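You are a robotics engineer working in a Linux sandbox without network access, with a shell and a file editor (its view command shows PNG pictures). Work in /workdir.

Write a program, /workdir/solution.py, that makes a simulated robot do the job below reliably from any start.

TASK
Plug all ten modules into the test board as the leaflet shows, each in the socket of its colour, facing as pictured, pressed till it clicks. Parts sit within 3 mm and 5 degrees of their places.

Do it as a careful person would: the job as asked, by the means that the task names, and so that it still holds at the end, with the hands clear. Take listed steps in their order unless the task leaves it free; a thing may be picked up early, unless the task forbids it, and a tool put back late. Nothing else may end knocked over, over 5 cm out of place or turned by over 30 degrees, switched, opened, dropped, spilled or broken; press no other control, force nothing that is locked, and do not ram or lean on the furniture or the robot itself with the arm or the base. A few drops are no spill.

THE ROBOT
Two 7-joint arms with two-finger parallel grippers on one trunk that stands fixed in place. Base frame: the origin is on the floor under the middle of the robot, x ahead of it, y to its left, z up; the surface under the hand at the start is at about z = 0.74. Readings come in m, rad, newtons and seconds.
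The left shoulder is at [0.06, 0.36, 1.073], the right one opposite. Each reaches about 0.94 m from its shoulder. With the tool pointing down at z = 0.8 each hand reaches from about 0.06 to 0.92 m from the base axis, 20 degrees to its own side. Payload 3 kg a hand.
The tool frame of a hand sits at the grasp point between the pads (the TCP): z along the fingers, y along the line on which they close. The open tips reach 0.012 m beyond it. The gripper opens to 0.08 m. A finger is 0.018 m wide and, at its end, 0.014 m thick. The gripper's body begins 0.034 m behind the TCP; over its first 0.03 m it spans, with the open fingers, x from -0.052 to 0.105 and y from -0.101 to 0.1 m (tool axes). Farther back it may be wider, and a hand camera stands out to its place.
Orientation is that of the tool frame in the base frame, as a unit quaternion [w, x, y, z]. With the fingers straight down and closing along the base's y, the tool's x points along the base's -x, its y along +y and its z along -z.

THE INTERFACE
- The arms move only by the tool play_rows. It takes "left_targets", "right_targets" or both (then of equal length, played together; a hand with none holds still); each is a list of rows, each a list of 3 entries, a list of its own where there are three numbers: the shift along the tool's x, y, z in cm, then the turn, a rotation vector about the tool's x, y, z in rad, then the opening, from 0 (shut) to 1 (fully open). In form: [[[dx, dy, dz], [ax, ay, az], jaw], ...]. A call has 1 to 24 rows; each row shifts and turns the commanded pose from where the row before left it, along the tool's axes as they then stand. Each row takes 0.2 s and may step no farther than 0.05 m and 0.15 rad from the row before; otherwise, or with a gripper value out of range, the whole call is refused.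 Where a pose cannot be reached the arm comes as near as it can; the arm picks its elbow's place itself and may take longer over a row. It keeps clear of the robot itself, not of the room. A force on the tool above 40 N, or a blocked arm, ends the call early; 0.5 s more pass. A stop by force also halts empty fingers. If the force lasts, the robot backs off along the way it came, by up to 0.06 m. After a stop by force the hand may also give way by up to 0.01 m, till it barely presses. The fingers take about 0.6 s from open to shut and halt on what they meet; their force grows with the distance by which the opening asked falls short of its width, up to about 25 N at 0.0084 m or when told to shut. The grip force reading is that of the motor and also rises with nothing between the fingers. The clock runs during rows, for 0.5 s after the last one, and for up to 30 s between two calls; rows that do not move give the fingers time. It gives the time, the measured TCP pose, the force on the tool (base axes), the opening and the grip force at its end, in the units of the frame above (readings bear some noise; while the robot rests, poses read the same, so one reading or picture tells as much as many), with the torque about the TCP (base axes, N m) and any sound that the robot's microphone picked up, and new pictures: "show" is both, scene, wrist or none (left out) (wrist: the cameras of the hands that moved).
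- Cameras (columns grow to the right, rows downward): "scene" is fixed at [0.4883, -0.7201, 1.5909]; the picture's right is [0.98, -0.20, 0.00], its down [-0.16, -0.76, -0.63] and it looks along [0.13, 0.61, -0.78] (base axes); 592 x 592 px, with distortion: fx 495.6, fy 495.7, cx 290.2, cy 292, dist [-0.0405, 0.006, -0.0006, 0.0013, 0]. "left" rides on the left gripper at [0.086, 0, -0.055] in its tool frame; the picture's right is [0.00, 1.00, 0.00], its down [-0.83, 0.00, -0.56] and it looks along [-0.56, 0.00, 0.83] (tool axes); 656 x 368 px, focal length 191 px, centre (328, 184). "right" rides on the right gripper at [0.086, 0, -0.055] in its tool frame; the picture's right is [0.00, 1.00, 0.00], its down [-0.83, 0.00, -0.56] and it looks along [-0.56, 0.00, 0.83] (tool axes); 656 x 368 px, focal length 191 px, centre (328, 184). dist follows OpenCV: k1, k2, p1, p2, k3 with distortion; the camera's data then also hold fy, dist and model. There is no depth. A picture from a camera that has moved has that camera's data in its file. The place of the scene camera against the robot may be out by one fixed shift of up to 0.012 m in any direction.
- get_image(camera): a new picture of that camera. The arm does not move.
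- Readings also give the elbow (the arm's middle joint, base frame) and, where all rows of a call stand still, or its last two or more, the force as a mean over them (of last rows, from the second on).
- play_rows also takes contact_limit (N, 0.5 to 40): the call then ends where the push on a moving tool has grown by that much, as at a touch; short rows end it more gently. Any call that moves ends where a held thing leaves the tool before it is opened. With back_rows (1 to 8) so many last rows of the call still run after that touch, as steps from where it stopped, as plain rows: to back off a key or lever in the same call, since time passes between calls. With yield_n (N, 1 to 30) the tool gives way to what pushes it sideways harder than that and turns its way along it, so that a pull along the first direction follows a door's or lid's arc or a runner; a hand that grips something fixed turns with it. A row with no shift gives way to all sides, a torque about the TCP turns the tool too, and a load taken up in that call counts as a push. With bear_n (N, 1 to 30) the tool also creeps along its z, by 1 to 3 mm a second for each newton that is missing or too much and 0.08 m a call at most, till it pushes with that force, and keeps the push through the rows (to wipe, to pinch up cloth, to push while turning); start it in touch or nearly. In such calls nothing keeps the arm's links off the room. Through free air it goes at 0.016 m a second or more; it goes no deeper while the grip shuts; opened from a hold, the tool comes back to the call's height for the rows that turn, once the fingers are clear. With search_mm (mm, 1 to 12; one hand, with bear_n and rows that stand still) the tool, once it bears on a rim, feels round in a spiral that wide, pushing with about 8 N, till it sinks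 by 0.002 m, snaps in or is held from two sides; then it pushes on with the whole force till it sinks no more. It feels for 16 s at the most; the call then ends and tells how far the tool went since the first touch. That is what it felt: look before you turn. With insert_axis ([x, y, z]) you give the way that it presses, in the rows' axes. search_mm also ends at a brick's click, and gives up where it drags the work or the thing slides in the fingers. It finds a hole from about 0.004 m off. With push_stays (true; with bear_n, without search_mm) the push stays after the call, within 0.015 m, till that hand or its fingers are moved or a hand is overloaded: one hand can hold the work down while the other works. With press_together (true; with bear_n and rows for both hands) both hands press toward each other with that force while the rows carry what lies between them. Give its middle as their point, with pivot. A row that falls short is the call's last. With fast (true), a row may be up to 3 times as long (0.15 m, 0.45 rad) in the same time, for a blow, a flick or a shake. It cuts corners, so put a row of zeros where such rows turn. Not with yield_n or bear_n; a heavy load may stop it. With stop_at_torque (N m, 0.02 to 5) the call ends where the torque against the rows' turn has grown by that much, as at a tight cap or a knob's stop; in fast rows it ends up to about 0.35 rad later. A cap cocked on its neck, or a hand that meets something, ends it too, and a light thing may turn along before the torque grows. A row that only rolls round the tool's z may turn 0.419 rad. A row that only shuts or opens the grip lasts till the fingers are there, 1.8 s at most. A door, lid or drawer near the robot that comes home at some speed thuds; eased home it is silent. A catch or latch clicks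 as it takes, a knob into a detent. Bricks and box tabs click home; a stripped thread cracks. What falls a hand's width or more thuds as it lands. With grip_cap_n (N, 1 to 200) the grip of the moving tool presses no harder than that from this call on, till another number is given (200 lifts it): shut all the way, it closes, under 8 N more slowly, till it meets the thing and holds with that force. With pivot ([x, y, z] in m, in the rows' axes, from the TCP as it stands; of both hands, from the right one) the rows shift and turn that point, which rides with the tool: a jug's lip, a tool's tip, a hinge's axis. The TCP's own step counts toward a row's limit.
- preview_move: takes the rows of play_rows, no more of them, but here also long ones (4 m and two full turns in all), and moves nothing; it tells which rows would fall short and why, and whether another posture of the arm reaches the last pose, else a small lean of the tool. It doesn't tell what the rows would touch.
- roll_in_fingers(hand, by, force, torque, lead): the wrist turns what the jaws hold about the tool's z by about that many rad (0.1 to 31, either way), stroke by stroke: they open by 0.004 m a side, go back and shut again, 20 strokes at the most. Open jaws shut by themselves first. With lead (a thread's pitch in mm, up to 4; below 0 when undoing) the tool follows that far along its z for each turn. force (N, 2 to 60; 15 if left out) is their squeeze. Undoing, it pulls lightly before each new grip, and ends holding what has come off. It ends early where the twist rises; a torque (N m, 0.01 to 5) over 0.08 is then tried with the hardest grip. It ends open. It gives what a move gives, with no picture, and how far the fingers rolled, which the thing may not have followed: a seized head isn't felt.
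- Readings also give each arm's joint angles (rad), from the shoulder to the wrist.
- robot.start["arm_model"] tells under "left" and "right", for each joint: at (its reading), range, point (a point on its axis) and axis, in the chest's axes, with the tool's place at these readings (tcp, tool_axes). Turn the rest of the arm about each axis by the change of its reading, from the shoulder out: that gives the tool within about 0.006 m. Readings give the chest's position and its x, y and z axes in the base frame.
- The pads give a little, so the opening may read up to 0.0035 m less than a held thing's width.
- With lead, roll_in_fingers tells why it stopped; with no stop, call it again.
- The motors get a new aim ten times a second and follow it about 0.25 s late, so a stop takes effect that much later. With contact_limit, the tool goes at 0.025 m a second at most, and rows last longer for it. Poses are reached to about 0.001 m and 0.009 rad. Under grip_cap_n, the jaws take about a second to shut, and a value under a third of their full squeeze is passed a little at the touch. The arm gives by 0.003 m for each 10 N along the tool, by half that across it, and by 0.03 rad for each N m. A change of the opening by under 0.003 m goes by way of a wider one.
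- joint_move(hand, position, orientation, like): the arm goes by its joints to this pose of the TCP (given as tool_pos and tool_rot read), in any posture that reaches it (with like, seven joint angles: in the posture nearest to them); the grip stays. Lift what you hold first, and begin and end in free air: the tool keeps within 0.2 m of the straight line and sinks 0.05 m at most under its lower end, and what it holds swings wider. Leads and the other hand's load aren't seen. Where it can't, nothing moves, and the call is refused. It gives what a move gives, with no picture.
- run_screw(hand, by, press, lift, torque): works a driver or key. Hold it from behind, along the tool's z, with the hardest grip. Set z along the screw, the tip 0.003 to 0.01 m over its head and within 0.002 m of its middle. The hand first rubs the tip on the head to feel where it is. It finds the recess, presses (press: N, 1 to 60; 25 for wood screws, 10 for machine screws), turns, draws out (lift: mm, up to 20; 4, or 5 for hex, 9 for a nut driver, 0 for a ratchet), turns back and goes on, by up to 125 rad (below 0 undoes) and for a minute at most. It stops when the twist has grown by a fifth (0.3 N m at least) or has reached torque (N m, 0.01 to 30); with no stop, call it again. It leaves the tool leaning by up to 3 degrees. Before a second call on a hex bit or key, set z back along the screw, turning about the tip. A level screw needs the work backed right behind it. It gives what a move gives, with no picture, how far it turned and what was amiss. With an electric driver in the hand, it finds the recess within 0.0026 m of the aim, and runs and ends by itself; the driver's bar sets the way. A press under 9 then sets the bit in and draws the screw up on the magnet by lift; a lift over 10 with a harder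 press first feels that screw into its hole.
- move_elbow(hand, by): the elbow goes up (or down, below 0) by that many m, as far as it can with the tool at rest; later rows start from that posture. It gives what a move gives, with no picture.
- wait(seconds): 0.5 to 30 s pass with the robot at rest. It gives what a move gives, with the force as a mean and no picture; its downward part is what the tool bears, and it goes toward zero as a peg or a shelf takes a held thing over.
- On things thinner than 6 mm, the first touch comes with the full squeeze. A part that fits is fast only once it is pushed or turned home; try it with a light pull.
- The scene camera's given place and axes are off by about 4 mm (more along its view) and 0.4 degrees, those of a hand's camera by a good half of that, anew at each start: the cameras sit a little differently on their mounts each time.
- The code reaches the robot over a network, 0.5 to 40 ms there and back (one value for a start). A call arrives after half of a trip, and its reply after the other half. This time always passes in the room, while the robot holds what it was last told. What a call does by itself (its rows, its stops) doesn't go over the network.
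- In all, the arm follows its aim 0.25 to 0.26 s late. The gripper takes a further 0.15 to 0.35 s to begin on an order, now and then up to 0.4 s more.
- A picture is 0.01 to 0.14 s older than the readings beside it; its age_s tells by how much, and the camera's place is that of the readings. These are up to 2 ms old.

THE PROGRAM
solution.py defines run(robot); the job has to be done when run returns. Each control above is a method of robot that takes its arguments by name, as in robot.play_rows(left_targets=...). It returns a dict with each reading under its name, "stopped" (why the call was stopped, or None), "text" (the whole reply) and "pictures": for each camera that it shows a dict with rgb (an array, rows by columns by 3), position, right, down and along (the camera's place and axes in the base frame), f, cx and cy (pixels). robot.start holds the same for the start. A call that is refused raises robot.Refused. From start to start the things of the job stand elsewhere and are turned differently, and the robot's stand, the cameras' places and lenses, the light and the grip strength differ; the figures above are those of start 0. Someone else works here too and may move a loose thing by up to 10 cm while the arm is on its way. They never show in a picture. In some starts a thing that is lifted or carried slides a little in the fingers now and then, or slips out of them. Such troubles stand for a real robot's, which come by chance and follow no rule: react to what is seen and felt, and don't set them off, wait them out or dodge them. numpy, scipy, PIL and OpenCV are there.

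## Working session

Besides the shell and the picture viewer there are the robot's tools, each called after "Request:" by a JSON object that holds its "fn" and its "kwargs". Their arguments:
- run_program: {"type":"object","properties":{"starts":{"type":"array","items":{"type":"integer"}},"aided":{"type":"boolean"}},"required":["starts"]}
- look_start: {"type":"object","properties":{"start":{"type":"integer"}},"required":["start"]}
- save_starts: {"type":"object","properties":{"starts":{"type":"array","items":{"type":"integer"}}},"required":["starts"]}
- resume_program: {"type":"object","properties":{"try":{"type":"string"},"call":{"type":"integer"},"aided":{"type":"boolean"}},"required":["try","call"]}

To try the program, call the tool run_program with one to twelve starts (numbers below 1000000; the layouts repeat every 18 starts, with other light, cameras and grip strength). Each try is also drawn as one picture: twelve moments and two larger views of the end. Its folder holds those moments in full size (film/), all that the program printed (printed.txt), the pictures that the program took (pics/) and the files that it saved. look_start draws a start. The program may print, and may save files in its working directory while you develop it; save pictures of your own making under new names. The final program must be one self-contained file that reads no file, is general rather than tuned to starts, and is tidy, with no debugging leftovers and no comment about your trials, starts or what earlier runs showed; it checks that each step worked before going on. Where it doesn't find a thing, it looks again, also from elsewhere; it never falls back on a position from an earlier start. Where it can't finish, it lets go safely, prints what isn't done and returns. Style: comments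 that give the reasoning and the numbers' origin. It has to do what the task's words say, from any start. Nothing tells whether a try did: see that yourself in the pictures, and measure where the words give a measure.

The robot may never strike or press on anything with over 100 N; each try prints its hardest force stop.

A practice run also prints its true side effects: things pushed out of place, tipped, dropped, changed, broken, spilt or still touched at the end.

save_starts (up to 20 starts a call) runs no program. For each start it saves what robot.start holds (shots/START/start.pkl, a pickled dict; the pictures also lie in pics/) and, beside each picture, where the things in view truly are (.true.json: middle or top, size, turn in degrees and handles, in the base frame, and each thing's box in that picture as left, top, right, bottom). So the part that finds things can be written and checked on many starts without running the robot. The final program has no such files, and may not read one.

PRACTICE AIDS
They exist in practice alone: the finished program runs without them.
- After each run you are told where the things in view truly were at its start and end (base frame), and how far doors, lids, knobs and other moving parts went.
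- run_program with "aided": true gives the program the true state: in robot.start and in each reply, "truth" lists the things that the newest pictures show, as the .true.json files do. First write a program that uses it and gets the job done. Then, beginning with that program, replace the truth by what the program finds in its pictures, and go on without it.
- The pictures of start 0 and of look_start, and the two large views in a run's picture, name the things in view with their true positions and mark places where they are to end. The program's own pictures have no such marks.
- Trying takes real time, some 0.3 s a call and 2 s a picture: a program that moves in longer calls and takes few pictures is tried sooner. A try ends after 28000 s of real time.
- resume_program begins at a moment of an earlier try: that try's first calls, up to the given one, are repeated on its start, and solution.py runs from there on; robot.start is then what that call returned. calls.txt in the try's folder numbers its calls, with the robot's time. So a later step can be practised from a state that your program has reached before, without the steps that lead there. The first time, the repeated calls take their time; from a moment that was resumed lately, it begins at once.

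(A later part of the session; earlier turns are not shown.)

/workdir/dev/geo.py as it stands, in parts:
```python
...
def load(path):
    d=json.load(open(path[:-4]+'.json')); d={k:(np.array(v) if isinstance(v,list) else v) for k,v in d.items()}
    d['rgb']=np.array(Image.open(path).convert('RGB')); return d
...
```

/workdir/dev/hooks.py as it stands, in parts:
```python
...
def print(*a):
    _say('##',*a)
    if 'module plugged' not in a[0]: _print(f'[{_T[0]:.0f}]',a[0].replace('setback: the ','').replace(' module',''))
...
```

```bash
cd /workdir/dev; python - <<'E'
import pickle,numpy as np,glob
J=pickle.load(open('../runs/019_start211/job.pkl','rb'))
for e in J['el']:
    if 615<e[0]<676: print(e[0],e[1][0],e[2],e[3],e[4])
print(J['start']['arm_model']['left']['range'])
for f in sorted(glob.glob('../runs/01[89]*/job.pkl')):
    J=pickle.load(open(f,'rb')); o=[]
    for side in ('left','right'):
        E=[e for e in J['el'] if e[1]==side]; el=np.array([e[2] for e in E]); q=np.array([e[3] for e in E])
        o.append(f'{side[0]} ey {abs(el[:,1]).max():.2f} q3 {abs(q[:,2]).max():.1f} q5 {abs(q[:,4]).max():.1f} q6 {q[:,5].min():.2f}..{q[:,5].max():.2f}')
    print(f[8:20],*o)
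E
grep -c "preview:" ../runs/01[89]*/log.txt | tr '\n' ' '
```

```text
615.8 l [0.3207, 0.3097, 1.2621] [-0.054, 0.775, 0.902, 2.351, 0.906, -0.173, -1.918] [0.4195, -0.0329, 0.7777]
617.3 l [0.3232, 0.3088, 1.2599] [-0.065, 0.778, 0.911, 2.354, 0.897, -0.18, -1.927] [0.4193, -0.0326, 0.7787]
619.7 l [0.3329, 0.3117, 1.2375] [-0.065, 0.862, 0.901, 2.332, 0.859, -0.229, -1.943] [0.4196, -0.0326, 0.7575]
621.2 l [0.3354, 0.3118, 1.2418] [-0.052, 0.85, 0.888, 2.328, 0.866, -0.209, -1.937] [0.4197, -0.0326, 0.7575]
623.0 l [0.3263, 0.3114, 1.256] [-0.052, 0.805, 0.892, 2.344, 0.878, -0.183, -1.92] [0.4199, -0.0325, 0.7692]
628.7 l [0.117, 0.1219, 1.288] [1.429, 0.606, -0.25, 2.32, 1.253, -0.567, -2.801] [0.4263, -0.0376, 0.8511]
631.8 l [0.0069, 0.0616, 1.198] [1.913, 0.981, -0.667, 2.14, 1.695, -0.51, -3.348] [0.4286, -0.04, 0.8492]
635.8 l [-0.0098, 0.045, 1.125] [1.948, 1.206, -0.67, 2.053, 1.724, -0.429, -3.215] [0.4294, -0.0415, 0.7833]
637.3 l [-0.0124, 0.0454, 1.1238] [1.963, 1.211, -0.681, 2.068, 1.705, -0.421, -3.196] [0.4288, -0.04, 0.7842]
638.9 l [-0.0167, 0.0468, 1.126] [1.969, 1.213, -0.682, 2.072, 1.7, -0.414, -3.178] [0.4276, -0.0412, 0.7834]
640.4 l [-0.0075, 0.0456, 1.128] [1.951, 1.201, -0.668, 2.059, 1.721, -0.431, -3.211] [0.4275, -0.0407, 0.7842]
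642.3 l [-0.0047, 0.0444, 1.119] [1.932, 1.223, -0.651, 2.037, 1.716, -0.433, -3.201] [0.4287, -0.0409, 0.7718]
643.9 l [-0.0175, 0.0457, 1.1107] [1.963, 1.25, -0.677, 2.032, 1.758, -0.414, -3.222] [0.4283, -0.0409, 0.7729]
645.4 l [-0.0189, 0.0445, 1.1089] [1.981, 1.264, -0.691, 2.044, 1.744, -0.391, -3.185] [0.4287, -0.0398, 0.7713]
647.0 l [-0.0203, 0.0454, 1.111] [1.972, 1.257, -0.684, 2.037, 1.749, -0.401, -3.197] [0.428, -0.0415, 0.7715]
648.5 l [-0.0158, 0.0464, 1.1106] [1.963, 1.253, -0.675, 2.032, 1.752, -0.414, -3.213] [0.4284, -0.0405, 0.7715]
650.0 l [-0.0162, 0.0442, 1.1122] [1.969, 1.25, -0.682, 2.04, 1.744, -0.396, -3.203] [0.4284, -0.0405, 0.7716]
651.6 l [-0.0135, 0.0439, 1.1108] [1.96, 1.258, -0.674, 2.03, 1.749, -0.414, -3.208] [0.4286, -0.0404, 0.7694]
653.1 l [-0.0164, 0.0425, 1.1082] [1.969, 1.26, -0.679, 2.033, 1.744, -0.405, -3.192] [0.428, -0.0414, 0.7693]
654.4 l [-0.0162, 0.0483, 1.1061] [1.969, 1.262, -0.679, 2.035, 1.742, -0.403, -3.189] [0.4283, -0.0411, 0.7691]
656.1 l [-0.0162, 0.0483, 1.1061] [1.969, 1.262, -0.679, 2.035, 1.742, -0.403, -3.187] [0.4284, -0.041, 0.7691]
658.9 l [-0.0126, 0.051, 1.1418] [1.969, 1.157, -0.695, 2.089, 1.728, -0.426, -3.245] [0.4279, -0.0409, 0.8029]
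662.7 l [0.1254, 0.1148, 1.2793] [1.374, 0.639, -0.208, 2.178, 1.569, -0.492, -3.643] [0.4325, -0.0369, 0.8354]
668.4 l [0.2934, 0.251, 1.2713] [0.197, 0.724, 0.813, 1.922, 2.37, -0.489, -3.208] [0.4068, -0.0397, 0.8302]
670.7 l [0.3128, 0.2659, 1.2597] [0.117, 0.791, 0.869, 1.876, 2.47, -0.522, -3.149] [0.4034, -0.0394, 0.8287]
672.5 l [0.3128, 0.2659, 1.2597] [0.117, 0.791, 0.869, 1.876, 2.47, -0.522, -3.149] [0.4035, -0.0394, 0.8288]
673.7 l [0.3128, 0.2659, 1.2597] [0.117, 0.791, 0.869, 1.876, 2.47, -0.522, -3.149] [0.4035, -0.0394, 0.8288]
675.6 l [0.3128, 0.2659, 1.2597] [0.117, 0.791, 0.869, 1.876, 2.47, -0.522, -3.149] [0.4034, -0.0394, 0.8288]
[[-2.86234, 2.86234], [-1.72788, 1.72788], [-2.86234, 2.86234], [0.10472, 3.03687], [-2.86234, 2.86234], [-0.57596, 3.12414], [-3.64774, 2.07694]]
018_start199 l ey 0.50 q3 1.0 q5 2.0 q6 -0.30..1.18 r ey 0.44 q3 1.8 q5 0.9 q6 0.43..1.17
018_start200 l ey 0.47 q3 1.1 q5 0.9 q6 0.19..1.22 r ey 0.54 q3 1.5 q5 1.0 q6 -0.13..1.46
018_start202 l ey 0.44 q3 0.8 q5 0.6 q6 0.20..1.52 r ey 0.45 q3 0.9 q5 0.7 q6 0.29..1.23
018_start203 l ey 0.49 q3 0.9 q5 0.7 q6 0.42..1.18 r ey 0.45 q3 1.0 q5 0.9 q6 -0.20..1.17
018_start205 l ey 0.43 q3 1.3 q5 1.0 q6 -0.15..1.15 r ey 0.45 q3 0.9 q5 0.7 q6 0.24..1.18
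018_start207 l ey 0.49 q3 1.8 q5 1.6 q6 -0.14..1.31 r ey 0.54 q3 1.7 q5 1.0 q6 0.08..1.26
018_start208 l ey 0.53 q3 1.6 q5 2.0 q6 -0.10..1.30 r ey 0.50 q3 1.6 q5 1.2 q6 -0.48..1.70
018_start209 l ey 0.46 q3 1.0 q5 0.7 q6 0.11..1.29 r ey 0.48 q3 1.8 q5 0.9 q6 -0.04..1.21
019_start211 l ey 0.43 q3 1.0 q5 2.5 q6 -0.57..1.19 r ey 0.45 q3 1.0 q5 0.8 q6 -0.19..1.19
019_start212 l ey 0.49 q3 1.0 q5 1.1 q6 0.00..1.33 r ey 0.48 q3 1.1 q5 1.0 q6 0.28..1.42
019_start213 l ey 0.47 q3 0.9 q5 0.8 q6 0.10..1.23 r ey 0.55 q3 0.9 q5 0.9 q6 0.01..1.38
019_start215 l ey 0.46 q3 1.0 q5 0.9 q6 -0.06..1.28 r ey 0.45 q3 0.9 q5 0.8 q6 0.27..1.40
019_start218 l ey 0.45 q3 1.1 q5 0.9 q6 0.26..1.18 r ey 0.57 q3 1.2 q5 1.0 q6 -0.14..1.36
019_start220 l ey 0.44 q3 0.8 q5 0.7 q6 0.18..1.50 r ey 0.45 q3 0.9 q5 0.9 q6 0.26..1.23
019_start222 l ey 0.45 q3 0.9 q5 0.7 q6 0.00..1.19 r ey 0.45 q3 0.9 q5 1.5 q6 -0.10..1.18
../runs/018_start199/log.txt:0 ../runs/018_start200/log.txt:0 ../runs/018_start202/log.txt:0 ../runs/018_start203/log.txt:0 ../runs/018_start205/log.txt:0 ../runs/018_start207/log.txt:0 ../runs/018_start208/log.txt:0 ../runs/018_start209/log.txt:0 ../runs/019_start211/log.txt:389 ../runs/019_start212/log.txt:0 ../runs/019_start213/log.txt:0 ../runs/019_start215/log.txt:0 ../runs/019_start218/log.txt:0 ../runs/019_start220/log.txt:0 ../runs/019_start222/log.txt:0 ../runs/019_start224/log.txt:0 
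```

```bash
cd /workdir; ls; wc -l src/*; cat mk.sh; ls runs | tail -20; free -m; nproc
```

```text
__pycache__
dev
m0.png
m1.png
mk.sh
pics
runs
shots
solution.py
src
start0
tab.py
v.png
v1.png
v2.png
v3.png
  144 src/a_geometry.py
  110 src/b_models.py
  509 src/c_vision.py
  207 src/d_hand.py
  397 src/e_plan.py
  373 src/f_job.py
 1740 total
#!/bin/sh
# mk.sh: final program; mk.sh dev [extra]: with logging hooks
cd /workdir
if [ "$1" = dev ]; then cat src/*.py dev/hooks.py $2 > solution.py; else cat src/*.py > solution.py; fi
python -m py_compile solution.py && wc -l solution.py
014_start197
015_start180
016_start192
017_start3
018_start199
018_start200
018_start202
018_start203
018_start205
018_start207
018_start208
018_start209
019_start211
019_start212
019_start213
019_start215
019_start218
019_start220
019_start222
019_start224
               total        used        free      shared  buff/cache   available
Mem:            3984         312        3673          13         221        3672
Swap:              0           0           0
2
```

```bash
cd /workdir; cat src/f_job.py
```

```text
# -------------------------------------------------------------------- the job

# Where a survey's camera goes (x, y to the hand's own side, yaw in degrees), 230 mm over the
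# table. It looks ahead and down, so the last three look back on what the others see from afar.
SURVEY = [(0.42, 0.40, 0), (0.42, 0.13, 0), (0.71, 0.13, 0), (0.71, 0.40, 0),
          (0.87, 0.40, 180), (0.87, 0.13, 180), (0.60, 0.27, 180)]
CLOSE = 0.145  # from here a pixel is 0.76 mm, and the hand still clears the modules


class Stuck(Exception):
    """The job cannot be finished."""


class Job:
    """Takes one step at a time, each chosen from what is known then and checked afterwards."""

    def __init__(self, robot):
        self.hands = [Hand(robot, side) for side in ("left", "right")]
        self.bench = Bench()
        self.planner = Planner(self.bench, self.hands)
        self.out = list(self.hands)  # the hands that are not at home
        self.leads = []  # places where a module was last known to be
        self.doubted = []  # all such places so far
        self.redone = []  # sockets whose modules have been taken out again
        self.surveys = 0
        self.misses = 0  # failed insertions in a row

    # Moving

    def park(self, but=None):
        for hand in [hand for hand in self.out if hand is not but]:
            self.travel(hand, [hand.home])
            hand.straighten()
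            self.out.remove(hand)

    def turn_to(self, hand):
        """One hand works at a time; the other waits at home."""
        self.park(but=hand)
        self.out = [hand]

    def travel(self, hand, goals, relief=None):
        """Takes the hand above the first of the goals that it can get to, and gives that goal."""
        relief = relief or self.bench.relief()
        for goal in goals:
            path = route(hand, relief, hand.here(), goal)
            if path is not None and hand.can_follow(np.array([*path, goal])):
                if hand.play(path):
                    raise Setback(f"the {hand.side} arm was stopped on its way")
                return goal
        raise Setback(f"the {hand.side} arm finds no way")

    def rise(self, hand):
        hand.feel_to(aloft(hand, hand.pose, CRUISE - 10 * MM), PULL)

    # Looking

    def look_at(self, place, count, earlier=(), hand=None, distance=CLOSE):
        """So many views of a place, each from another side."""
        if hand is None:  # in the middle either hand will do, so the one that is out stays
            hand = max(self.hands, key=lambda hand: hand.sign * place[1] + 0.1 * (hand in self.out))
        self.turn_to(hand)
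        views, relief = list(earlier), self.bench.relief()
        for _ in range(count):
            self.travel(hand, self.planner.viewpoints(hand, relief, place, views, distance), relief)
            views.append(hand.look())
        return views

    def survey(self):
        """Looks over the whole table. Each further survey looks from other places."""
        bench, views = self.bench, []
        if self.surveys == 6:
            raise Stuck("not everything could be found")
        self.surveys += 1
        for hand in self.hands:
            self.turn_to(hand)
            hand.opening, first = OPEN, len(views)
            for x, y, yaw in SURVEY:
                dx, dy, twist = DICE.uniform(-1, 1, 3) * (0.04, 0.06, 35) * (self.surveys > 1)
                R = attitude((yaw + twist) * DEG)
                place = np.array([x - abs(dx), y * hand.sign + dy, TABLE + 0.23])
                with contextlib.suppress(Setback):
                    self.travel(hand, [pose(place - R @ LENS[:3, 3], R)])
                    views.append(hand.look())
            if len(views) == first:
                raise Setback(f"the {hand.side} arm could not look round")
            hand.balance = white_balance(views[first:])
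        if not bench.shows(views):
            bench.find_fixtures(views)
            close = [view for hand in self.hands[::-1]
                     for view in self.look_at(bench.board[:3, 3] + 20 * MM * Z, 4, hand=hand, distance=0.16)]
            bench.calibrate(views + close, self.hands)
            bench.find_fixtures(views + close)
            if not bench.shows(views):
                bench.fixtures = []
                raise Setback("the board or a holder was not made out")
        self.explore(views)

    def explore(self, views):
        """Looks closely at whatever in these views has the colours of a missing module."""
        bench = self.bench
        if not bench.missing():
            return
        # The paints left out are too much like steel, shadow or the board's print.
        paints = {paint for kind in bench.missing() for paint in kind.paints} - {"pin", "metal", "stripe", "gold"}
        spots = list(unexplained([bench.sight(view) for view in views], paints, bench.region))
        wanted = sum(len(bench.vacant(kind)) - len(bench.loose(kind)) for kind in bench.missing())
        for spot in sorted(spots[:wanted], key=lambda spot: -spot[1]) + spots[wanted:wanted + 2 + 2 * self.surveys]:
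            if bench.missing() and not bench.knows(spot, 15 * MM):
                with contextlib.suppress(Setback):
                    self.recognise(self.look_at(spot, 3), spot, KINDS)

    def recognise(self, views, spot, kinds, expected=None):
        """Adds the module that these views show at the spot to the bench, and gives it, or None.

        An expected module lends its facing if the views leave that in doubt.
        """
        bench, module = self.bench, None
        for _ in range(3):  # a neighbour may be found first; once known, it is left out
            sights = [bench.sight(view, spot) for view in views]
            found = [(matcher, matcher.search(spot)) for matcher in (Matcher(kind, sights) for kind in kinds)]
            matcher, T = max(found, key=lambda pair: pair[0].score(pair[1][None], True))
            kind, middle = matcher.kind, carry(T, matcher.kind.middle[None])[0]
            beside = np.linalg.norm((middle - spot)[:2])
            if beside > 10 * MM:
                T = matcher.search(middle)
            if not matcher.believes(T) or bench.knows(middle, 10 * MM):
                break
            T, sure = matcher.facing(T)
            like = apart(kind, T @ QUARTERS, expected.pose) if expected else np.inf
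            if not sure and np.min(like) < 10 * MM:
                T, sure = fit_edges(sights, kind.shape, T @ QUARTERS[like.argmin()], FREE), expected.sure
            else:
                while not sure and len(views) < 5:
                    views = self.look_at(middle, 1, views)
                    T, sure = Matcher(kind, [bench.sight(view, middle) for view in views]).facing(T)
            module = Module(kind, bench.rest(kind, T), sure)
            bench.modules.append(module)
            if beside < 20 * MM or expected or not bench.missing():
                break
        return module

    def follow_lead(self, spot):
        views = self.look_at(spot, 3)
        self.recognise(views, spot, KINDS)
        self.explore(views)

    def confirm(self, hand, module):
        """Looks whether someone has moved the module. A closer look at its place overrules this."""
        if all(np.linalg.norm(module.middle - place) > 3 * MM for place in self.doubted):
            sight = self.bench.sight(hand.look(), module.middle, module, margin=3)
            if not Matcher(module.kind, [sight]).confirms(module.pose):
                self.doubt(module, "is not where it was")

    def doubt(self, module, why):
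        self.bench.modules.remove(module)
        self.leads.append(module.middle)
        self.doubted.append(module.middle)
        raise Setback(f"the {module.kind.name} module {why}")

    # Handling

    def pick(self, plan):
        """Grips the module and lifts it."""
        hand, module = plan.hand, plan.module
        goal, width = module.pose @ plan.grip, held_width(module.kind, plan.grip)
        # The fingers come down along the faces that they grip, from 10 mm over the module.
        up = square_to(Z, goal[:3, 1])
        gap = carry(module.pose, module.kind.hull)[:, 2].max() - carry(goal, finger_points(0, OPEN))[:, 2].min()
        hover = pose(up * (gap + 10 * MM) / up[2]) @ goal
        hand.opening = plan.opening
        self.travel(hand, [hover])
        hand.settle(hover)
        self.confirm(hand, module)
        if hand.settle(goal):
            hand.set_opening(0)
        if hand.opening or abs(hand.read("gripper_width") / MM - width) > 3.5:
            self.planner.failed.append(goal)
            hand.set_opening(plan.opening)
            hand.feel_to(hover, PULL)
            self.doubt(module, "could not be gripped")
        self.bench.modules.remove(module)
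        hand.load, hand.grip = module, plan.grip
        if self.bench.in_socket(module):  # it has gone in askew, and the latch holds it
            hand.pull_out()
        if not hand.feel_to(raised(hand.pose, 12 * MM), PULL):
            self.planner.failed.append(goal)
            self.let_go(hand)
            self.bench.modules.append(module)
            self.doubt(module, "is caught")

    def bring(self, hand, places, gap):
        """Holds the module so far over the first of the places that it can, and gives that place."""
        place = self.travel(hand, [T @ hand.grip for T in places]) @ inverse(hand.grip)
        hand.settle(raised(place, gap) @ hand.grip)
        return place

    def let_go(self, hand):
        hand.load = None
        hand.set_opening(float(hand.read("gripper_width")) / MM + RELEASE)
        hand.feel_to(raised(hand.pose, 35 * MM), PULL)

    def put_down(self, hand):
        """Puts the module down on the open mat, and looks how it has come to rest."""
        module = hand.load
        module.pose = self.bring(hand, self.planner.berths(hand), 15 * MM)
        hand.settle(raised(module.pose, 3 * MM) @ hand.grip)
        for depth in np.arange(2.5, -6, -0.7):  # short steps end gently
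            if not hand.feel_to(raised(module.pose, depth * MM) @ hand.grip, 1.5):
                break
        self.let_go(hand)
        self.leads.append(module.middle)
        hand.opening = OPEN
        found = self.recognise(self.look_at(module.middle, 3), module.middle, [module.kind], module)
        if found:
            found.moved = True
            self.leads.pop()

    def plug(self, hand, socket):
        """Presses the held module into the socket till it clicks."""
        module, seat = hand.load, self.bench.seat(socket)
        on_rim = raised(seat, RIM - SEAT) @ hand.grip
        for search in (4, 8):  # mm; the wider search is for a module that has slid in the fingers
            self.bring(hand, [seat], RIM - SEAT + 10 * MM)
            hand.settle(raised(on_rim, 1.5 * MM))
            if hand.pose[2, 3] - on_rim[2, 3] > 6 * MM:
                raise Setback(f"the {module.kind.name} module hangs too low in the fingers")
            if hand.push_in(search):
                self.let_go(hand)
                module.pose, module.socket, self.misses = seat, socket, 0
                self.bench.modules.append(module)
                print(f"{module.kind.name} module plugged")
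                return
            hand.pull_out()
        # The pin fits one way only, so a facing that was in doubt is now taken to be another.
        if not module.sure:
            hand.grip = QUARTERS[1 if np.ptp(module.kind.body[1, :2]) == 0 else 2] @ hand.grip
        module.sure = False
        self.misses += 1
        raise Setback(f"the {module.kind.name} module did not go in")

    # Deciding

    def carry_out(self, plans):
        """Does the best of the plans that the arm can follow. Tells whether there was one."""
        relief = self.bench.relief()
        for plan in sorted(plans, key=lambda plan: plan.cost)[:10]:
            hand, goals = plan.hand, [plan.module.pose @ plan.grip]
            self.turn_to(hand)
            goals += [self.bench.seat(plan.socket) @ plan.grip] if plan.socket else []
            starts = [hand.here(), hand.station(goals[0])]
            paths = [route(hand, relief, start, goal) for start, goal in zip(starts, goals)]
            if all(path is not None for path in paths) and hand.can_follow(
                    *(np.array([*path, goal]) for path, goal in zip(paths, goals))):
                self.pick(plan)
                self.plug(hand, plan.socket) if plan.socket else self.put_down(hand)
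                return True
        return False

    def clear_round(self, place, but):
        """Moves a loose module away from near the place. Tells whether one could be moved."""
        near = [m for m in self.bench.loose() if m is not but and np.linalg.norm(m.middle - place) < 0.13]
        return any(self.carry_out(self.planner.move_plans(module))
                   for module in sorted(near, key=lambda m: np.linalg.norm(m.middle - place)))

    def judge(self, module):
        """Moves a module now if it could not be plugged in one go when its turn comes.

        Later the plugged modules, which stand higher than the loose ones, may be in the way.
        """
        module.judged, kind = True, module.kind
        filled = [(earlier, socket) for earlier in KINDS[:KINDS.index(kind) + 1] for socket in earlier.sockets]
        if not self.planner.plug_plans(module, kind.sockets, filled):
            self.carry_out(self.planner.move_plans(module))

    def plug_next(self, kind):
        """Plugs a module of this kind, or makes that easier."""
        modules, sockets = self.bench.loose(kind), self.bench.vacant(kind)
        if self.carry_out([plan for module in modules for plan in self.planner.plug_plans(module, sockets)]):
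            return
        for module in modules:
            if (module.moved and self.clear_round(self.bench.seat(sockets[0])[:3, 3], module)
                    or self.carry_out(self.planner.move_plans(module))
                    or self.clear_round(module.middle, module)):
                return
        raise Stuck(f"there is no way to grip the {kind.name} module")

    def inspect(self):
        """Looks at both halves of the board, and then closely at whatever seems to sit badly.

        Such a module counts as loose again, so that it is plugged anew, but only once.
        """
        halves = carry(self.bench.board, np.array([(-50, 0, 35), (50, 0, 35)]) * MM)
        views = [view for half in halves for view in self.look_at(half, 3)]
        for module in self.bench.plugged():
            if self.misfit(module, views) > 0.55 and self.misfit(module, self.look_at(module.middle, 4)) > 0.8:
                if module.socket in self.redone:
                    raise Stuck(f"the {module.kind.name} module does not sit right")
                self.redone.append(module.socket)
                self.doubt(module, "does not sit in its socket")

    def misfit(self, module, views):
        return misfit([self.bench.sight(view, module.middle, module, 3) for view in views], module.kind, module.pose)

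    def step(self):
        """Does the next thing that is due. Tells whether the job is done."""
        bench = self.bench
        holding = [hand for hand in self.hands if hand.load]
        due = [kind for kind in KINDS if bench.vacant(kind)]
        unjudged = [m for m in bench.loose() if not m.judged and bench.vacant(m.kind)]
        if holding:
            self.put_down(holding[0])
        elif self.leads:
            self.follow_lead(self.leads.pop())
        elif self.misses > 2:  # the board may have been moved
            self.misses = 0
            self.survey()
        elif not bench.fixtures or bench.missing() and (self.surveys < 2 or not bench.loose(due[0])):
            self.survey()
        elif unjudged:
            self.judge(unjudged[0])
        elif due:
            self.plug_next(due[0])
        else:
            self.inspect()
            return True
        return False

    def recover(self):
        """After a setback, notes where a module was lost and gets the hands off the table."""
        for hand in self.out:
            if hand.load and hand.empty():
                hand.load = None
                self.leads.append(np.r_[hand.pose[:2, 3], TABLE + 18 * MM])
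            self.rise(hand)
            if not hand.load:
                hand.set_opening(OPEN)

    def work(self):
        setbacks = 0
        for _ in range(150):  # a job without setbacks takes up to 40 steps
            try:
                if setbacks:
                    self.recover()
                setbacks = 0
                if self.step():
                    return
            except Setback as why:
                print(f"setback: {why}")
                setbacks = 1
        raise Stuck("too many setbacks")

    def leave(self):
        """Lets go of anything still held, as low as can be, and takes the hands home."""
        for hand in self.hands:
            if hand.load:
                with contextlib.suppress(Setback):
                    hand.feel_to(raised(hand.pose, TABLE - hand.pose[2, 3]))
                self.let_go(hand)
        with contextlib.suppress(Setback):
            self.park()


def run(robot):
    job = Job(robot)
    try:
        job.work()
        print("all ten modules are plugged")
    except (Stuck, robot.Refused) as why:
        left = [kind.name for kind in KINDS for _ in job.bench.vacant(kind)]
        print(f"not finished ({why}); not plugged: {', '.join(left) or 'none'}")
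    job.leave()
```

```bash
cd /workdir; cat src/e_plan.py
```

```text
# ------------------------------------------------------------------ clearance

ORIGIN = GRID[0, 0] * (1, 1, 0)  # of the height maps; they cover the grid in cells of 1 mm
CRUISE = 70 * MM  # over the table; plugged modules stand 53 mm high
WRIST = 60 * MM * spread(400)[200:]  # the underside of the wrist's housing


def stamp(heights, shape, T):
    """Raises a height map to the shape's top."""
    corners = (carry(T, shape.corners) - ORIGIN)[:, :2] / MM
    (i0, j0), (i1, j1) = np.clip([corners.min(0), corners.max(0) + 1], 0, heights.shape).astype(int)
    cells = np.stack(np.meshgrid(np.arange(i0, i1), np.arange(j0, j1), [0], indexing="ij"), -1)
    starts = carry(inverse(T), ORIGIN + cells.reshape(-1, 3) * MM + (TABLE + 1) * Z)
    tops = 1 - shape.entries(starts, -T[2:3, :3]).min(1).reshape(cells.shape[:2])
    heights[i0:i1, j0:j1] = np.maximum(heights[i0:i1, j0:j1], tops)


def surface_points(solids, step):
    """Points about a step apart all over the solids, with their corners."""
    points = []
    for triangle in np.concatenate([solid.triangles for solid in solids]):
        n = int(2 * np.linalg.norm(np.ptp(triangle, axis=0)) / step) + 1
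        points += list(np.array([(i, j, n - i - j) for i in range(n + 1) for j in range(n + 1 - i)]) @ triangle / n)
    _, kept = np.unique(np.round(np.array(points) / step), axis=0, return_index=True)
    return np.vstack([solid.corners for solid in solids] + [np.array(points)[kept]])


@functools.lru_cache(None)
def finger_points(inner, outer):
    return surface_points(hand_shape(inner, outer).solids[3:], 4 * MM)


BODY_POINTS = surface_points(hand_shape(OPEN, OPEN).solids[:3], 11 * MM)


def headroom(heights, P, points):
    """How far the points, at each of the poses P, stay above a height map."""
    parts = []
    for part in np.array_split(np.float32(P), 1 + len(P) // 1000):
        world = carry(part, np.float32(points))
        under = sample(heights, (world - np.float32(ORIGIN))[..., 1::-1] * 1000, cv2.INTER_NEAREST)
        parts.append((world[..., 2] - TABLE - under).min(-1))
    return np.concatenate(parts)


class Relief:
    """The heights of everything on the table, widened by what the poses may be off.

    A hand that is clear of a height map can also come and go straight up and down.
    """

    def __init__(self, ground, things=()):
        heights = ground.copy()
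        for shape, T in things:
            stamp(heights, shape, T)
        self.tight, self.roomy = (cv2.dilate(heights, round_brush(mm)) for mm in (2, 7))

    def squeeze(self, hand, P, inner, outer):
        """A cost for how closely the hand passes things at these poses; infinite if it touches."""
        fingers = finger_points(inner, outer)
        cost, tips = np.full(len(P), np.inf), headroom(self.tight, P, fingers)
        free = tips > 0.3 * MM
        P = P[free]
        body = np.minimum(headroom(self.roomy, P, BODY_POINTS),
                          headroom(self.roomy, pose(hand.wrist(P)[0]), WRIST))
        cost[free] = (np.clip(1 - tips[free] / (3 * MM), 0, None) + np.clip(1 - body / (10 * MM), 0, None)
                      + 0.6 * (headroom(self.roomy, P, fingers) < 0) + np.where(body > 0.5 * MM, 0, np.inf))
        return cost


def aloft(hand, P, height=CRUISE, slide=10 * MM):
    """The poses, raised where the hand or its load would hang lower than that over the table.

    The load may have slid down in the fingers.
    """
    lowest = carry(P, hand_shape(0, OPEN).corners)[..., 2].min(-1)
    if hand.load:
        lowest = np.minimum(lowest, carry(P @ inverse(hand.grip), hand.load.kind.hull)[..., 2].min(-1) - slide)
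    return raised(P, np.maximum(TABLE + height - lowest, 0))


def route(hand, relief, start, goal):
    """A path from a station to above the goal at a safe height, or None.

    Where the leaflet is in the way of a turning hand, or the arm is too short for it, the hand
    comes back toward the robot to turn.
    """
    ends = [start, hand.station(goal)]
    for height, pull in itertools.product((CRUISE, CRUISE + 0.04), (0, 0.06, 0.12, 0.2)):
        a, b = (np.r_[aloft(hand, glide([end])[0], height)[:3, 3], end[3:]] for end in ends)
        via = [end - np.r_[unit((end[:3] - hand.shoulder) * (1, 1, 0)) * pull, 0, 0, 0, 0] for end in (a, b)]
        across = aloft(hand, glide([a, *via, b]), height)
        spare = 0.719 - np.linalg.norm(hand.wrist(across)[0] - hand.shoulder, axis=-1)
        if spare[1:].min(initial=1) > 0 and np.isfinite(relief.squeeze(hand, across[1:], 0, OPEN)).all():
            return np.concatenate([glide([start, a]), across[1:]])
    return None


def cheapest(cost, P, count=5):
    """Indices of the cheapest poses, leaving out those that are turned much like an earlier one."""
    cost = cost.copy()
    for _ in range(count):
        if np.isfinite(cost).any():
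            k = cost.argmin()
            yield k
            cost[angle_between(P, P[k]) < 14 * DEG] = np.inf


def shortlist(cost, count):
    """Indices of at most so many of the lowest finite costs."""
    return np.argsort(cost)[:min(count, np.isfinite(cost).sum())]


# ------------------------------------------------------------------ the bench

class Module:
    """A module that has been found; sure tells whether its facing is beyond doubt."""

    def __init__(self, kind, T, sure):
        self.kind, self.pose, self.sure = kind, T, sure
        self.socket = None  # once it is plugged
        self.judged = False  # whether it has been decided if it must be moved early
        self.moved = False  # whether the robot has put it where it is

    @property
    def middle(self):
        return carry(self.pose, self.kind.middle[None])[0]


class Bench:
    """What is known of the things on the table."""

    def __init__(self):
        self.board = self.leaflet = self.region = None
        self.fixtures, self.modules = [], []
        self.ground = np.zeros(np.multiply(GRID.shape[:2], round(CELL / MM)), np.float32)

    def seat(self, socket):
        """The pose of a module that is plugged into this socket."""
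        return self.board @ pose((socket[0] * MM, socket[1] * MM, SEAT))

    def loose(self, kind=None):
        return [m for m in self.modules if m.socket is None and kind in (None, m.kind)]

    def plugged(self):
        return [m for m in self.modules if m.socket]

    def vacant(self, kind):
        return [s for s in kind.sockets if all(m.socket != s for m in self.modules)]

    def missing(self):
        return [kind for kind in KINDS if len(self.loose(kind)) < len(self.vacant(kind))]

    def knows(self, place, within):
        """Whether a known module stands at this place, seen from above."""
        return any(np.linalg.norm((m.middle - place)[:2]) < within for m in self.modules)

    def in_socket(self, module):
        return any(np.linalg.norm((self.seat(socket) - module.pose)[:3, 3]) < 7 * MM for socket in module.kind.sockets)

    def relief(self, without=None, filled=()):
        """The relief without one module, and with more sockets (kind, socket) taken as filled."""
        return Relief(self.ground, [(m.kind.shape, m.pose) for m in self.modules if m is not without]
                      + [(kind.shape, self.seat(socket)) for kind, socket in filled])

    def sight(self, view, place=None, without=None, margin=7):
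        """A view read for what is at a place: known modules before it hide it, the rest are backdrop."""
        reach = np.inf if place is None else np.linalg.norm(place - view.eye)
        before, behind = [(LEAFLET, self.leaflet)], list(self.fixtures)
        for module in self.modules:
            if module is not without:
                near = np.linalg.norm(module.middle - view.eye) < reach
                (before if near else behind).append((module.kind.shape, module.pose))
        return Sight(view, behind, before, margin)

    def shows(self, views):
        """Whether the fixtures are where these views show them. Right fits get 0.4 to 0.7."""
        sights = [Sight(view) for view in views]
        return bool(self.fixtures) and all(edge_support(sights, *fixture) > 0.25 for fixture in self.fixtures)

    def find_fixtures(self, views):
        """Finds the mat, the leaflet, the board and the holders in the views of a survey."""
        sights = [Sight(view) for view in views]
        mat, self.leaflet = find_mat(sights), find_leaflet(sights)
        free = mat & ~in_rectangle(GRID, self.leaflet, (-400, 400), (0, 400))
        green = [np.clip(s.odds("green") - np.maximum(s.odds("grey"), 0), 0, None) for s in sights]
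        self.board = find_plate(sights, from_above(sights, green, 16 * MM) * free, BOARD, BOARD.solids[1])
        for module in self.plugged():
            module.pose = self.seat(module.socket)
        self.fixtures = [(BOARD, self.board)]
        grey = from_above(sights, [s.odds("grey") for s in sights], 6 * MM)
        for holder in HOLDERS:
            free &= ~covered(*self.fixtures[-1])
            self.fixtures.append((holder, find_plate(sights, np.where(free, grey, -1), holder, holder.solids[0])))
        self.map_out(sights, mat)

    def calibrate(self, views, hands):
        """Fits the cameras' mounts and the hands' offsets so that all views agree on the board."""
        fit_edges([Sight(view) for view in views], BOARD, self.board, FLAT,
                  (8, 6, 5, 4, 3, 3, 2, 2, 1.5, 1.5), hands)

    def map_out(self, sights, mat):
        """Maps the heights of all but the modules, and the region where modules can lie.

        Anything broad that is not known, like the stock bin, counts as 100 mm high, and all
        beside and behind the mat as a wall.
        """
        known = np.any([covered(*thing) for thing in self.fixtures + [(LEAFLET, self.leaflet)]], 0)
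        strange = from_above(sights, [ODD + 4 - s.likelihood("mat") for s in sights], 0) > 0
        clutter = ndimage.binary_opening(strange & ~grown(known, 12), round_brush(10))
        heights = np.where(mat, 0.1 * clutter, 0.5) * (GRID[..., 0] > 0.36)
        reach = np.hypot(GRID[..., 0] - 0.06, abs(GRID[..., 1]) - 0.36) < 0.92  # from the shoulders
        self.region = (ndimage.binary_erosion(mat & ~clutter, round_brush(12)) & reach
                       & ~covered(LEAFLET, self.leaflet))
        self.ground = cv2.resize(np.float32(heights), self.ground.shape[::-1], interpolation=cv2.INTER_NEAREST)
        stamp(self.ground, LEAFLET, self.leaflet @ pose((0, -10 * MM, 0)))  # its pose is the least sure
        for shape, T in self.fixtures:
            stamp(self.ground, shape, T)

    def rest(self, kind, T):
        """The pose, put exactly upright if it nearly is and the module leans on nothing."""
        tilt = np.arccos(np.clip(T[2, 2], -1, 1))
        upright = T @ pose(kind.middle) @ pose(rotation=turn(unit(np.cross(Z, T[2, :3])) * tilt)) @ pose(-kind.middle)
        levels = TABLE + np.array([0, 6, 16]) * MM  # the mat, a plate, the board or a pocket's rim
        gaps = levels - upright[2, 3]
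        if tilt > 8 * DEG or abs(gaps).min() > 2 * MM:
            return T
        upright = raised(upright, gaps[abs(gaps).argmin()])
        body = kind.shape.points[kind.shape.points[:, 2] > 8.9 * MM]
        return upright if tilt < 3 * DEG or headroom(self.relief().tight, upright[None], body) > 0 else T


# ------------------------------------------------------------------- planning

Plan = collections.namedtuple("Plan", "cost hand module grip opening socket")

PAD = np.array([(x, 0, z) for x in range(-8, 9, 2) for z in range(-5, 12, 2)]) * MM  # 4 mm2 each
MOST_LEAN = 66 * DEG  # beyond this the wrist comes too near the table
RELEASE = 6  # mm by which the fingers open to let go
# How a module may be put down, and at what cost: upright, or on a side on the way to that.
STANCES = [(0, np.eye(3))] + [(8, turn(s * axis * np.pi / 2)) for s in (-1, 1) for axis in (X, Y)]


def held_width(kind, grip):
    """The width in mm that the fingers close on."""
    return round(2 * float(abs(grip[:3, 1]) @ kind.body[1]) / MM)


@functools.lru_cache(None)
def grips(kind, axis):
    """The ways to hold a module across its x or y (0, 1): tool poses in the module's frame,
    the pads' area of contact in mm2, and how far its middle lies beside the pin's axis."""
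    beside, height, pitch = (a.ravel() for a in np.meshgrid(
        np.arange(-24, 25, 2) * MM, np.arange(8, 45, 2) * MM, np.arange(-180, 180, 5) * DEG))
    G = pose(np.stack([beside, 0 * beside, height], 1), DOWN @ turn(np.outer(pitch, Y)))
    x, _, z = np.moveaxis(carry(np.float32(G), np.float32(PAD)), -1, 0)
    touch = (abs(x) < kind.body[1, 1 - axis]) & (kind.body[0, 2] < z) & (z < kind.body[1, 2])
    area = 4 * touch.sum(1)
    offset = abs((x * touch).sum(1)) * 4 / np.maximum(area, 1)
    G, area, offset = (a[area >= 40] for a in (G, area, offset))
    G = np.concatenate([pose(rotation=turn(Z * np.pi * (half + (1 - axis) / 2))) @ G for half in (0, 1)])
    fits = carry(inverse(G), kind.hull)[..., 2].min(1) > -31 * MM  # the palm is 34 mm up
    return G[fits], np.tile(area, 2)[fits], np.tile(offset, 2)[fits]


def stood(kind, R):
    """The module's pose when it rests on the table in this rotation, its middle over the origin."""
    return pose(-(R @ kind.middle) * (1, 1, 0) + (TABLE - (kind.hull @ R[2]).min()) * Z, R)


def stance_costs(kind, G):
    """For each stance and grip, the cost of putting the module down so on the open mat.

    The last stance is the last resort: anyhow, with the tool straight down.
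    """
    corners, costs = hand_shape(0, OPEN).corners, []
    for cost, R in STANCES:
        P = stood(kind, R) @ G
        room = (P[:, 2, :3] @ corners.T).min(1) + P[:, 2, 3] - TABLE
        cost = cost + (lean_angle(P) / (50 * DEG)) ** 2 + np.clip(1 - room / (6 * MM), 0, None)
        costs.append(np.where((room > 1 * MM) & (lean_angle(P) < MOST_LEAN), cost, np.inf))
    return np.array(costs + [np.full(len(G), 16)])


class Planner:
    """Chooses where to look from, how to grip and where to put down, by adding up costs."""

    def __init__(self, bench, hands):
        self.bench, self.hands = bench, hands
        self.failed = []  # tool poses at which a grip went wrong

    def pick_costs(self, hand, relief, module, G, cost):
        """Adds the cost of picking the module up to each grip's, and gives the openings (mm).

        The fingers pass 8 mm to each side of the module, or 4 mm where there is no room.
        """
        P, width = module.pose @ G, held_width(module.kind, G[0])
        cost = cost + hand.strain(P) + (lean_angle(P) / (40 * DEG)) ** 2
        for T in self.failed:
            cost += 2 * ((angle_between(P, T) < 20 * DEG) & (np.linalg.norm(P[:, :3, 3] - T[:3, 3], axis=1) < 0.01))
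        corners = hand_shape(width, width + 8).corners
        cost[headroom(relief.tight, P, corners) < 0] = np.inf
        best, squeeze = shortlist(cost, 1500), np.full((2, len(G)), np.inf)
        squeeze[0, best] = relief.squeeze(hand, P[best], width, width + 16)
        squeeze[1, best] = relief.squeeze(hand, P[best], width, width + 8) + 0.3
        return cost + squeeze.min(0), width + 16 - 8 * squeeze.argmin(0)

    def plug_plans(self, module, sockets, filled=()):
        """Ways to take the module straight into one of the sockets, once others are filled.

        To bear the push, the pads must hold it well, right over its pin and nearly from above.
        """
        kind, relief, plans = module.kind, self.bench.relief(module), []
        later = self.bench.relief(module, filled) if filled else relief
        over = np.array([raised(self.bench.seat(socket), RIM - SEAT + 1 * MM) for socket in sockets])
        sockets = list(itertools.compress(sockets, headroom(relief.tight, over, kind.shape.points) > 0))
        for hand, axis in itertools.product(self.hands, (0, 1)):
            G, area, offset = grips(kind, axis)
            firm = (area >= 110) & (offset < 2.5 * MM) & (lean_angle(G) < 31 * DEG)
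            G, width = G[firm], held_width(kind, G[0])
            cost = 150 / area[firm] + 0.2 * offset[firm] / MM + (lean_angle(G) / (20 * DEG)) ** 2
            cost, opening = self.pick_costs(hand, later, module, G, cost)
            for socket in sockets:
                P = self.bench.seat(socket) @ G
                total = cost + hand.strain(P) + 0.05 * abs(hand.wrist(P)[1] - hand.wrist(module.pose @ G)[1])
                best = np.isfinite(total)
                # The module may slide 2 mm up between the pads under the push.
                total[best] += relief.squeeze(hand, raised(P[best], -2 * MM), width, width + RELEASE)
                plans += [Plan(total[k], hand, module, G[k], opening[k], socket) for k in cheapest(total, P, 3)]
        return plans

    def move_plans(self, module):
        """Ways to take the module to the open mat, upright if that can be done in one go."""
        relief, plans = self.bench.relief(module), []
        for axis in (0, 1):
            G, area, offset = grips(module.kind, axis)
            cost = 150 / area + 0.03 * offset / MM + stance_costs(module.kind, G).min(0)
            usable = lean_angle(module.pose @ G) < MOST_LEAN
            G, cost = G[usable], cost[usable]
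            for hand in self.hands if len(G) else ():
                total, opening = self.pick_costs(hand, relief, module, G, cost)
                plans += [Plan(total[k], hand, module, G[k], opening[k], None) for k in cheapest(total, G)]
        return plans

    def berths(self, hand):
        """Poses at which to put down what the hand holds, best first.

        They lie well away from other things and near the middle that both hands reach. An
        upright module is turned like the board, so that the wrist can follow from there to the
        socket; one on its side is turned so that it is easiest to stand up next.
        """
        kind, relief = hand.load.kind, self.bench.relief()
        stances = [R for _, R in STANCES] + [DOWN @ hand.grip[:3, :3].T]
        stance = stood(kind, stances[stance_costs(kind, hand.grip[None]).argmin()])
        stance = aloft(hand, stance @ hand.grip, 0, 0) @ inverse(hand.grip)
        room = cv2.distanceTransform(np.uint8(relief.tight < 1 * MM), cv2.DIST_L2, 5)[::4, ::4] * MM
        usable = (self.bench.region & (room > 45 * MM) & (GRID[..., 0] > 0.38))[::5, ::5]
        spots, room = GRID[::5, ::5][usable] * (1, 1, 0), room[::5, ::5][usable]
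        yaws = np.arange(-180, 180, 15) * DEG
        T = pose(spots[:, None], turn(np.outer(yaws, Z)) @ self.bench.board[:3, :3]) @ stance
        cost = (4 * np.linalg.norm(spots - (0.52, 0, 0), axis=1) + np.clip(1 - room / 0.08, 0, None))[:, None]
        lying = stance[2, 2] < 0.9
        T, cost = T.reshape(-1, 4, 4), (cost + 0.15 * abs(yaws) * (not lying)).ravel()
        cost += hand.strain(T @ hand.grip)
        width = round(float(hand.read("gripper_width")) / MM)
        best = shortlist(cost, 3000)
        T, cost = T[best], cost[best] + relief.squeeze(hand, raised(T[best], 1 * MM) @ hand.grip, width, width + 16)
        best = list(cheapest(cost, T, len(yaws)))
        for k in best if lying else ():
            cost[k] += min([plan.cost for plan in self.move_plans(Module(kind, T[k], True))], default=20)
        return [T[k] for k in sorted(best, key=cost.__getitem__)]

    def viewpoints(self, hand, relief, target, views, distance):
        """Tool poses, best first, that show the target from other sides than the views do."""
        leans = [(0, 0, 0)] + [(lean * np.cos(a), lean * np.sin(a), 0)
                               for lean in (20 * DEG, 40 * DEG) for a in np.arange(8) * np.pi / 4]
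        R = np.concatenate([attitude(np.arange(24) * 15 * DEG, lean) for lean in leans])
        sides = np.array([(np.sin(z) * np.cos(a), np.sin(z) * np.sin(a), np.cos(z))
                          for z in np.radians([25, 40, 52]) for a in np.arange(12) * 30 * DEG])
        seen = -sides @ (R @ LENS[:3, :3])  # the target's direction in the camera's frame
        row = seen[..., 1] / seen[..., 2]
        i, j = np.nonzero((seen[..., 2] > 0.7) & (-0.65 < row) & (row < 0.12))  # above the fingers
        R, sides, centred = R[i], sides[j], seen[i, j, 2]
        P = pose(target + sides * distance - R @ LENS[:3, 3], R)
        back = (aloft(hand, P)[:, 2, 3] - P[:, 2, 3]) / sides[:, 2]
        P[:, :3, 3] += sides * back[:, None]
        rays = pose(target, np.eye(3) * sides[:, None])
        hidden = headroom(relief.tight, rays, np.outer(np.arange(30, 150, 4) * MM, (1, 1, 1))) < 0
        cost = (hand.strain(P) + 0.15 * abs(hand.wrist(P)[1] - hand.read("joint angles")[6]) + 0.6 * lean_angle(P)
                + 1 - centred + 10 * back + abs(sides[:, 2] - 0.77) + 1.5 * hidden)
        for view in views:
            cost += 2 * np.clip(sides @ unit(view.eye - target), 0, 1) ** 3
        best = shortlist(cost, 600)
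        P, cost = P[best], cost[best] + 2 * relief.squeeze(hand, raised(P[best], -10 * MM), 0, OPEN)
        return [P[k] for k in cheapest(cost, P, 8)]
```

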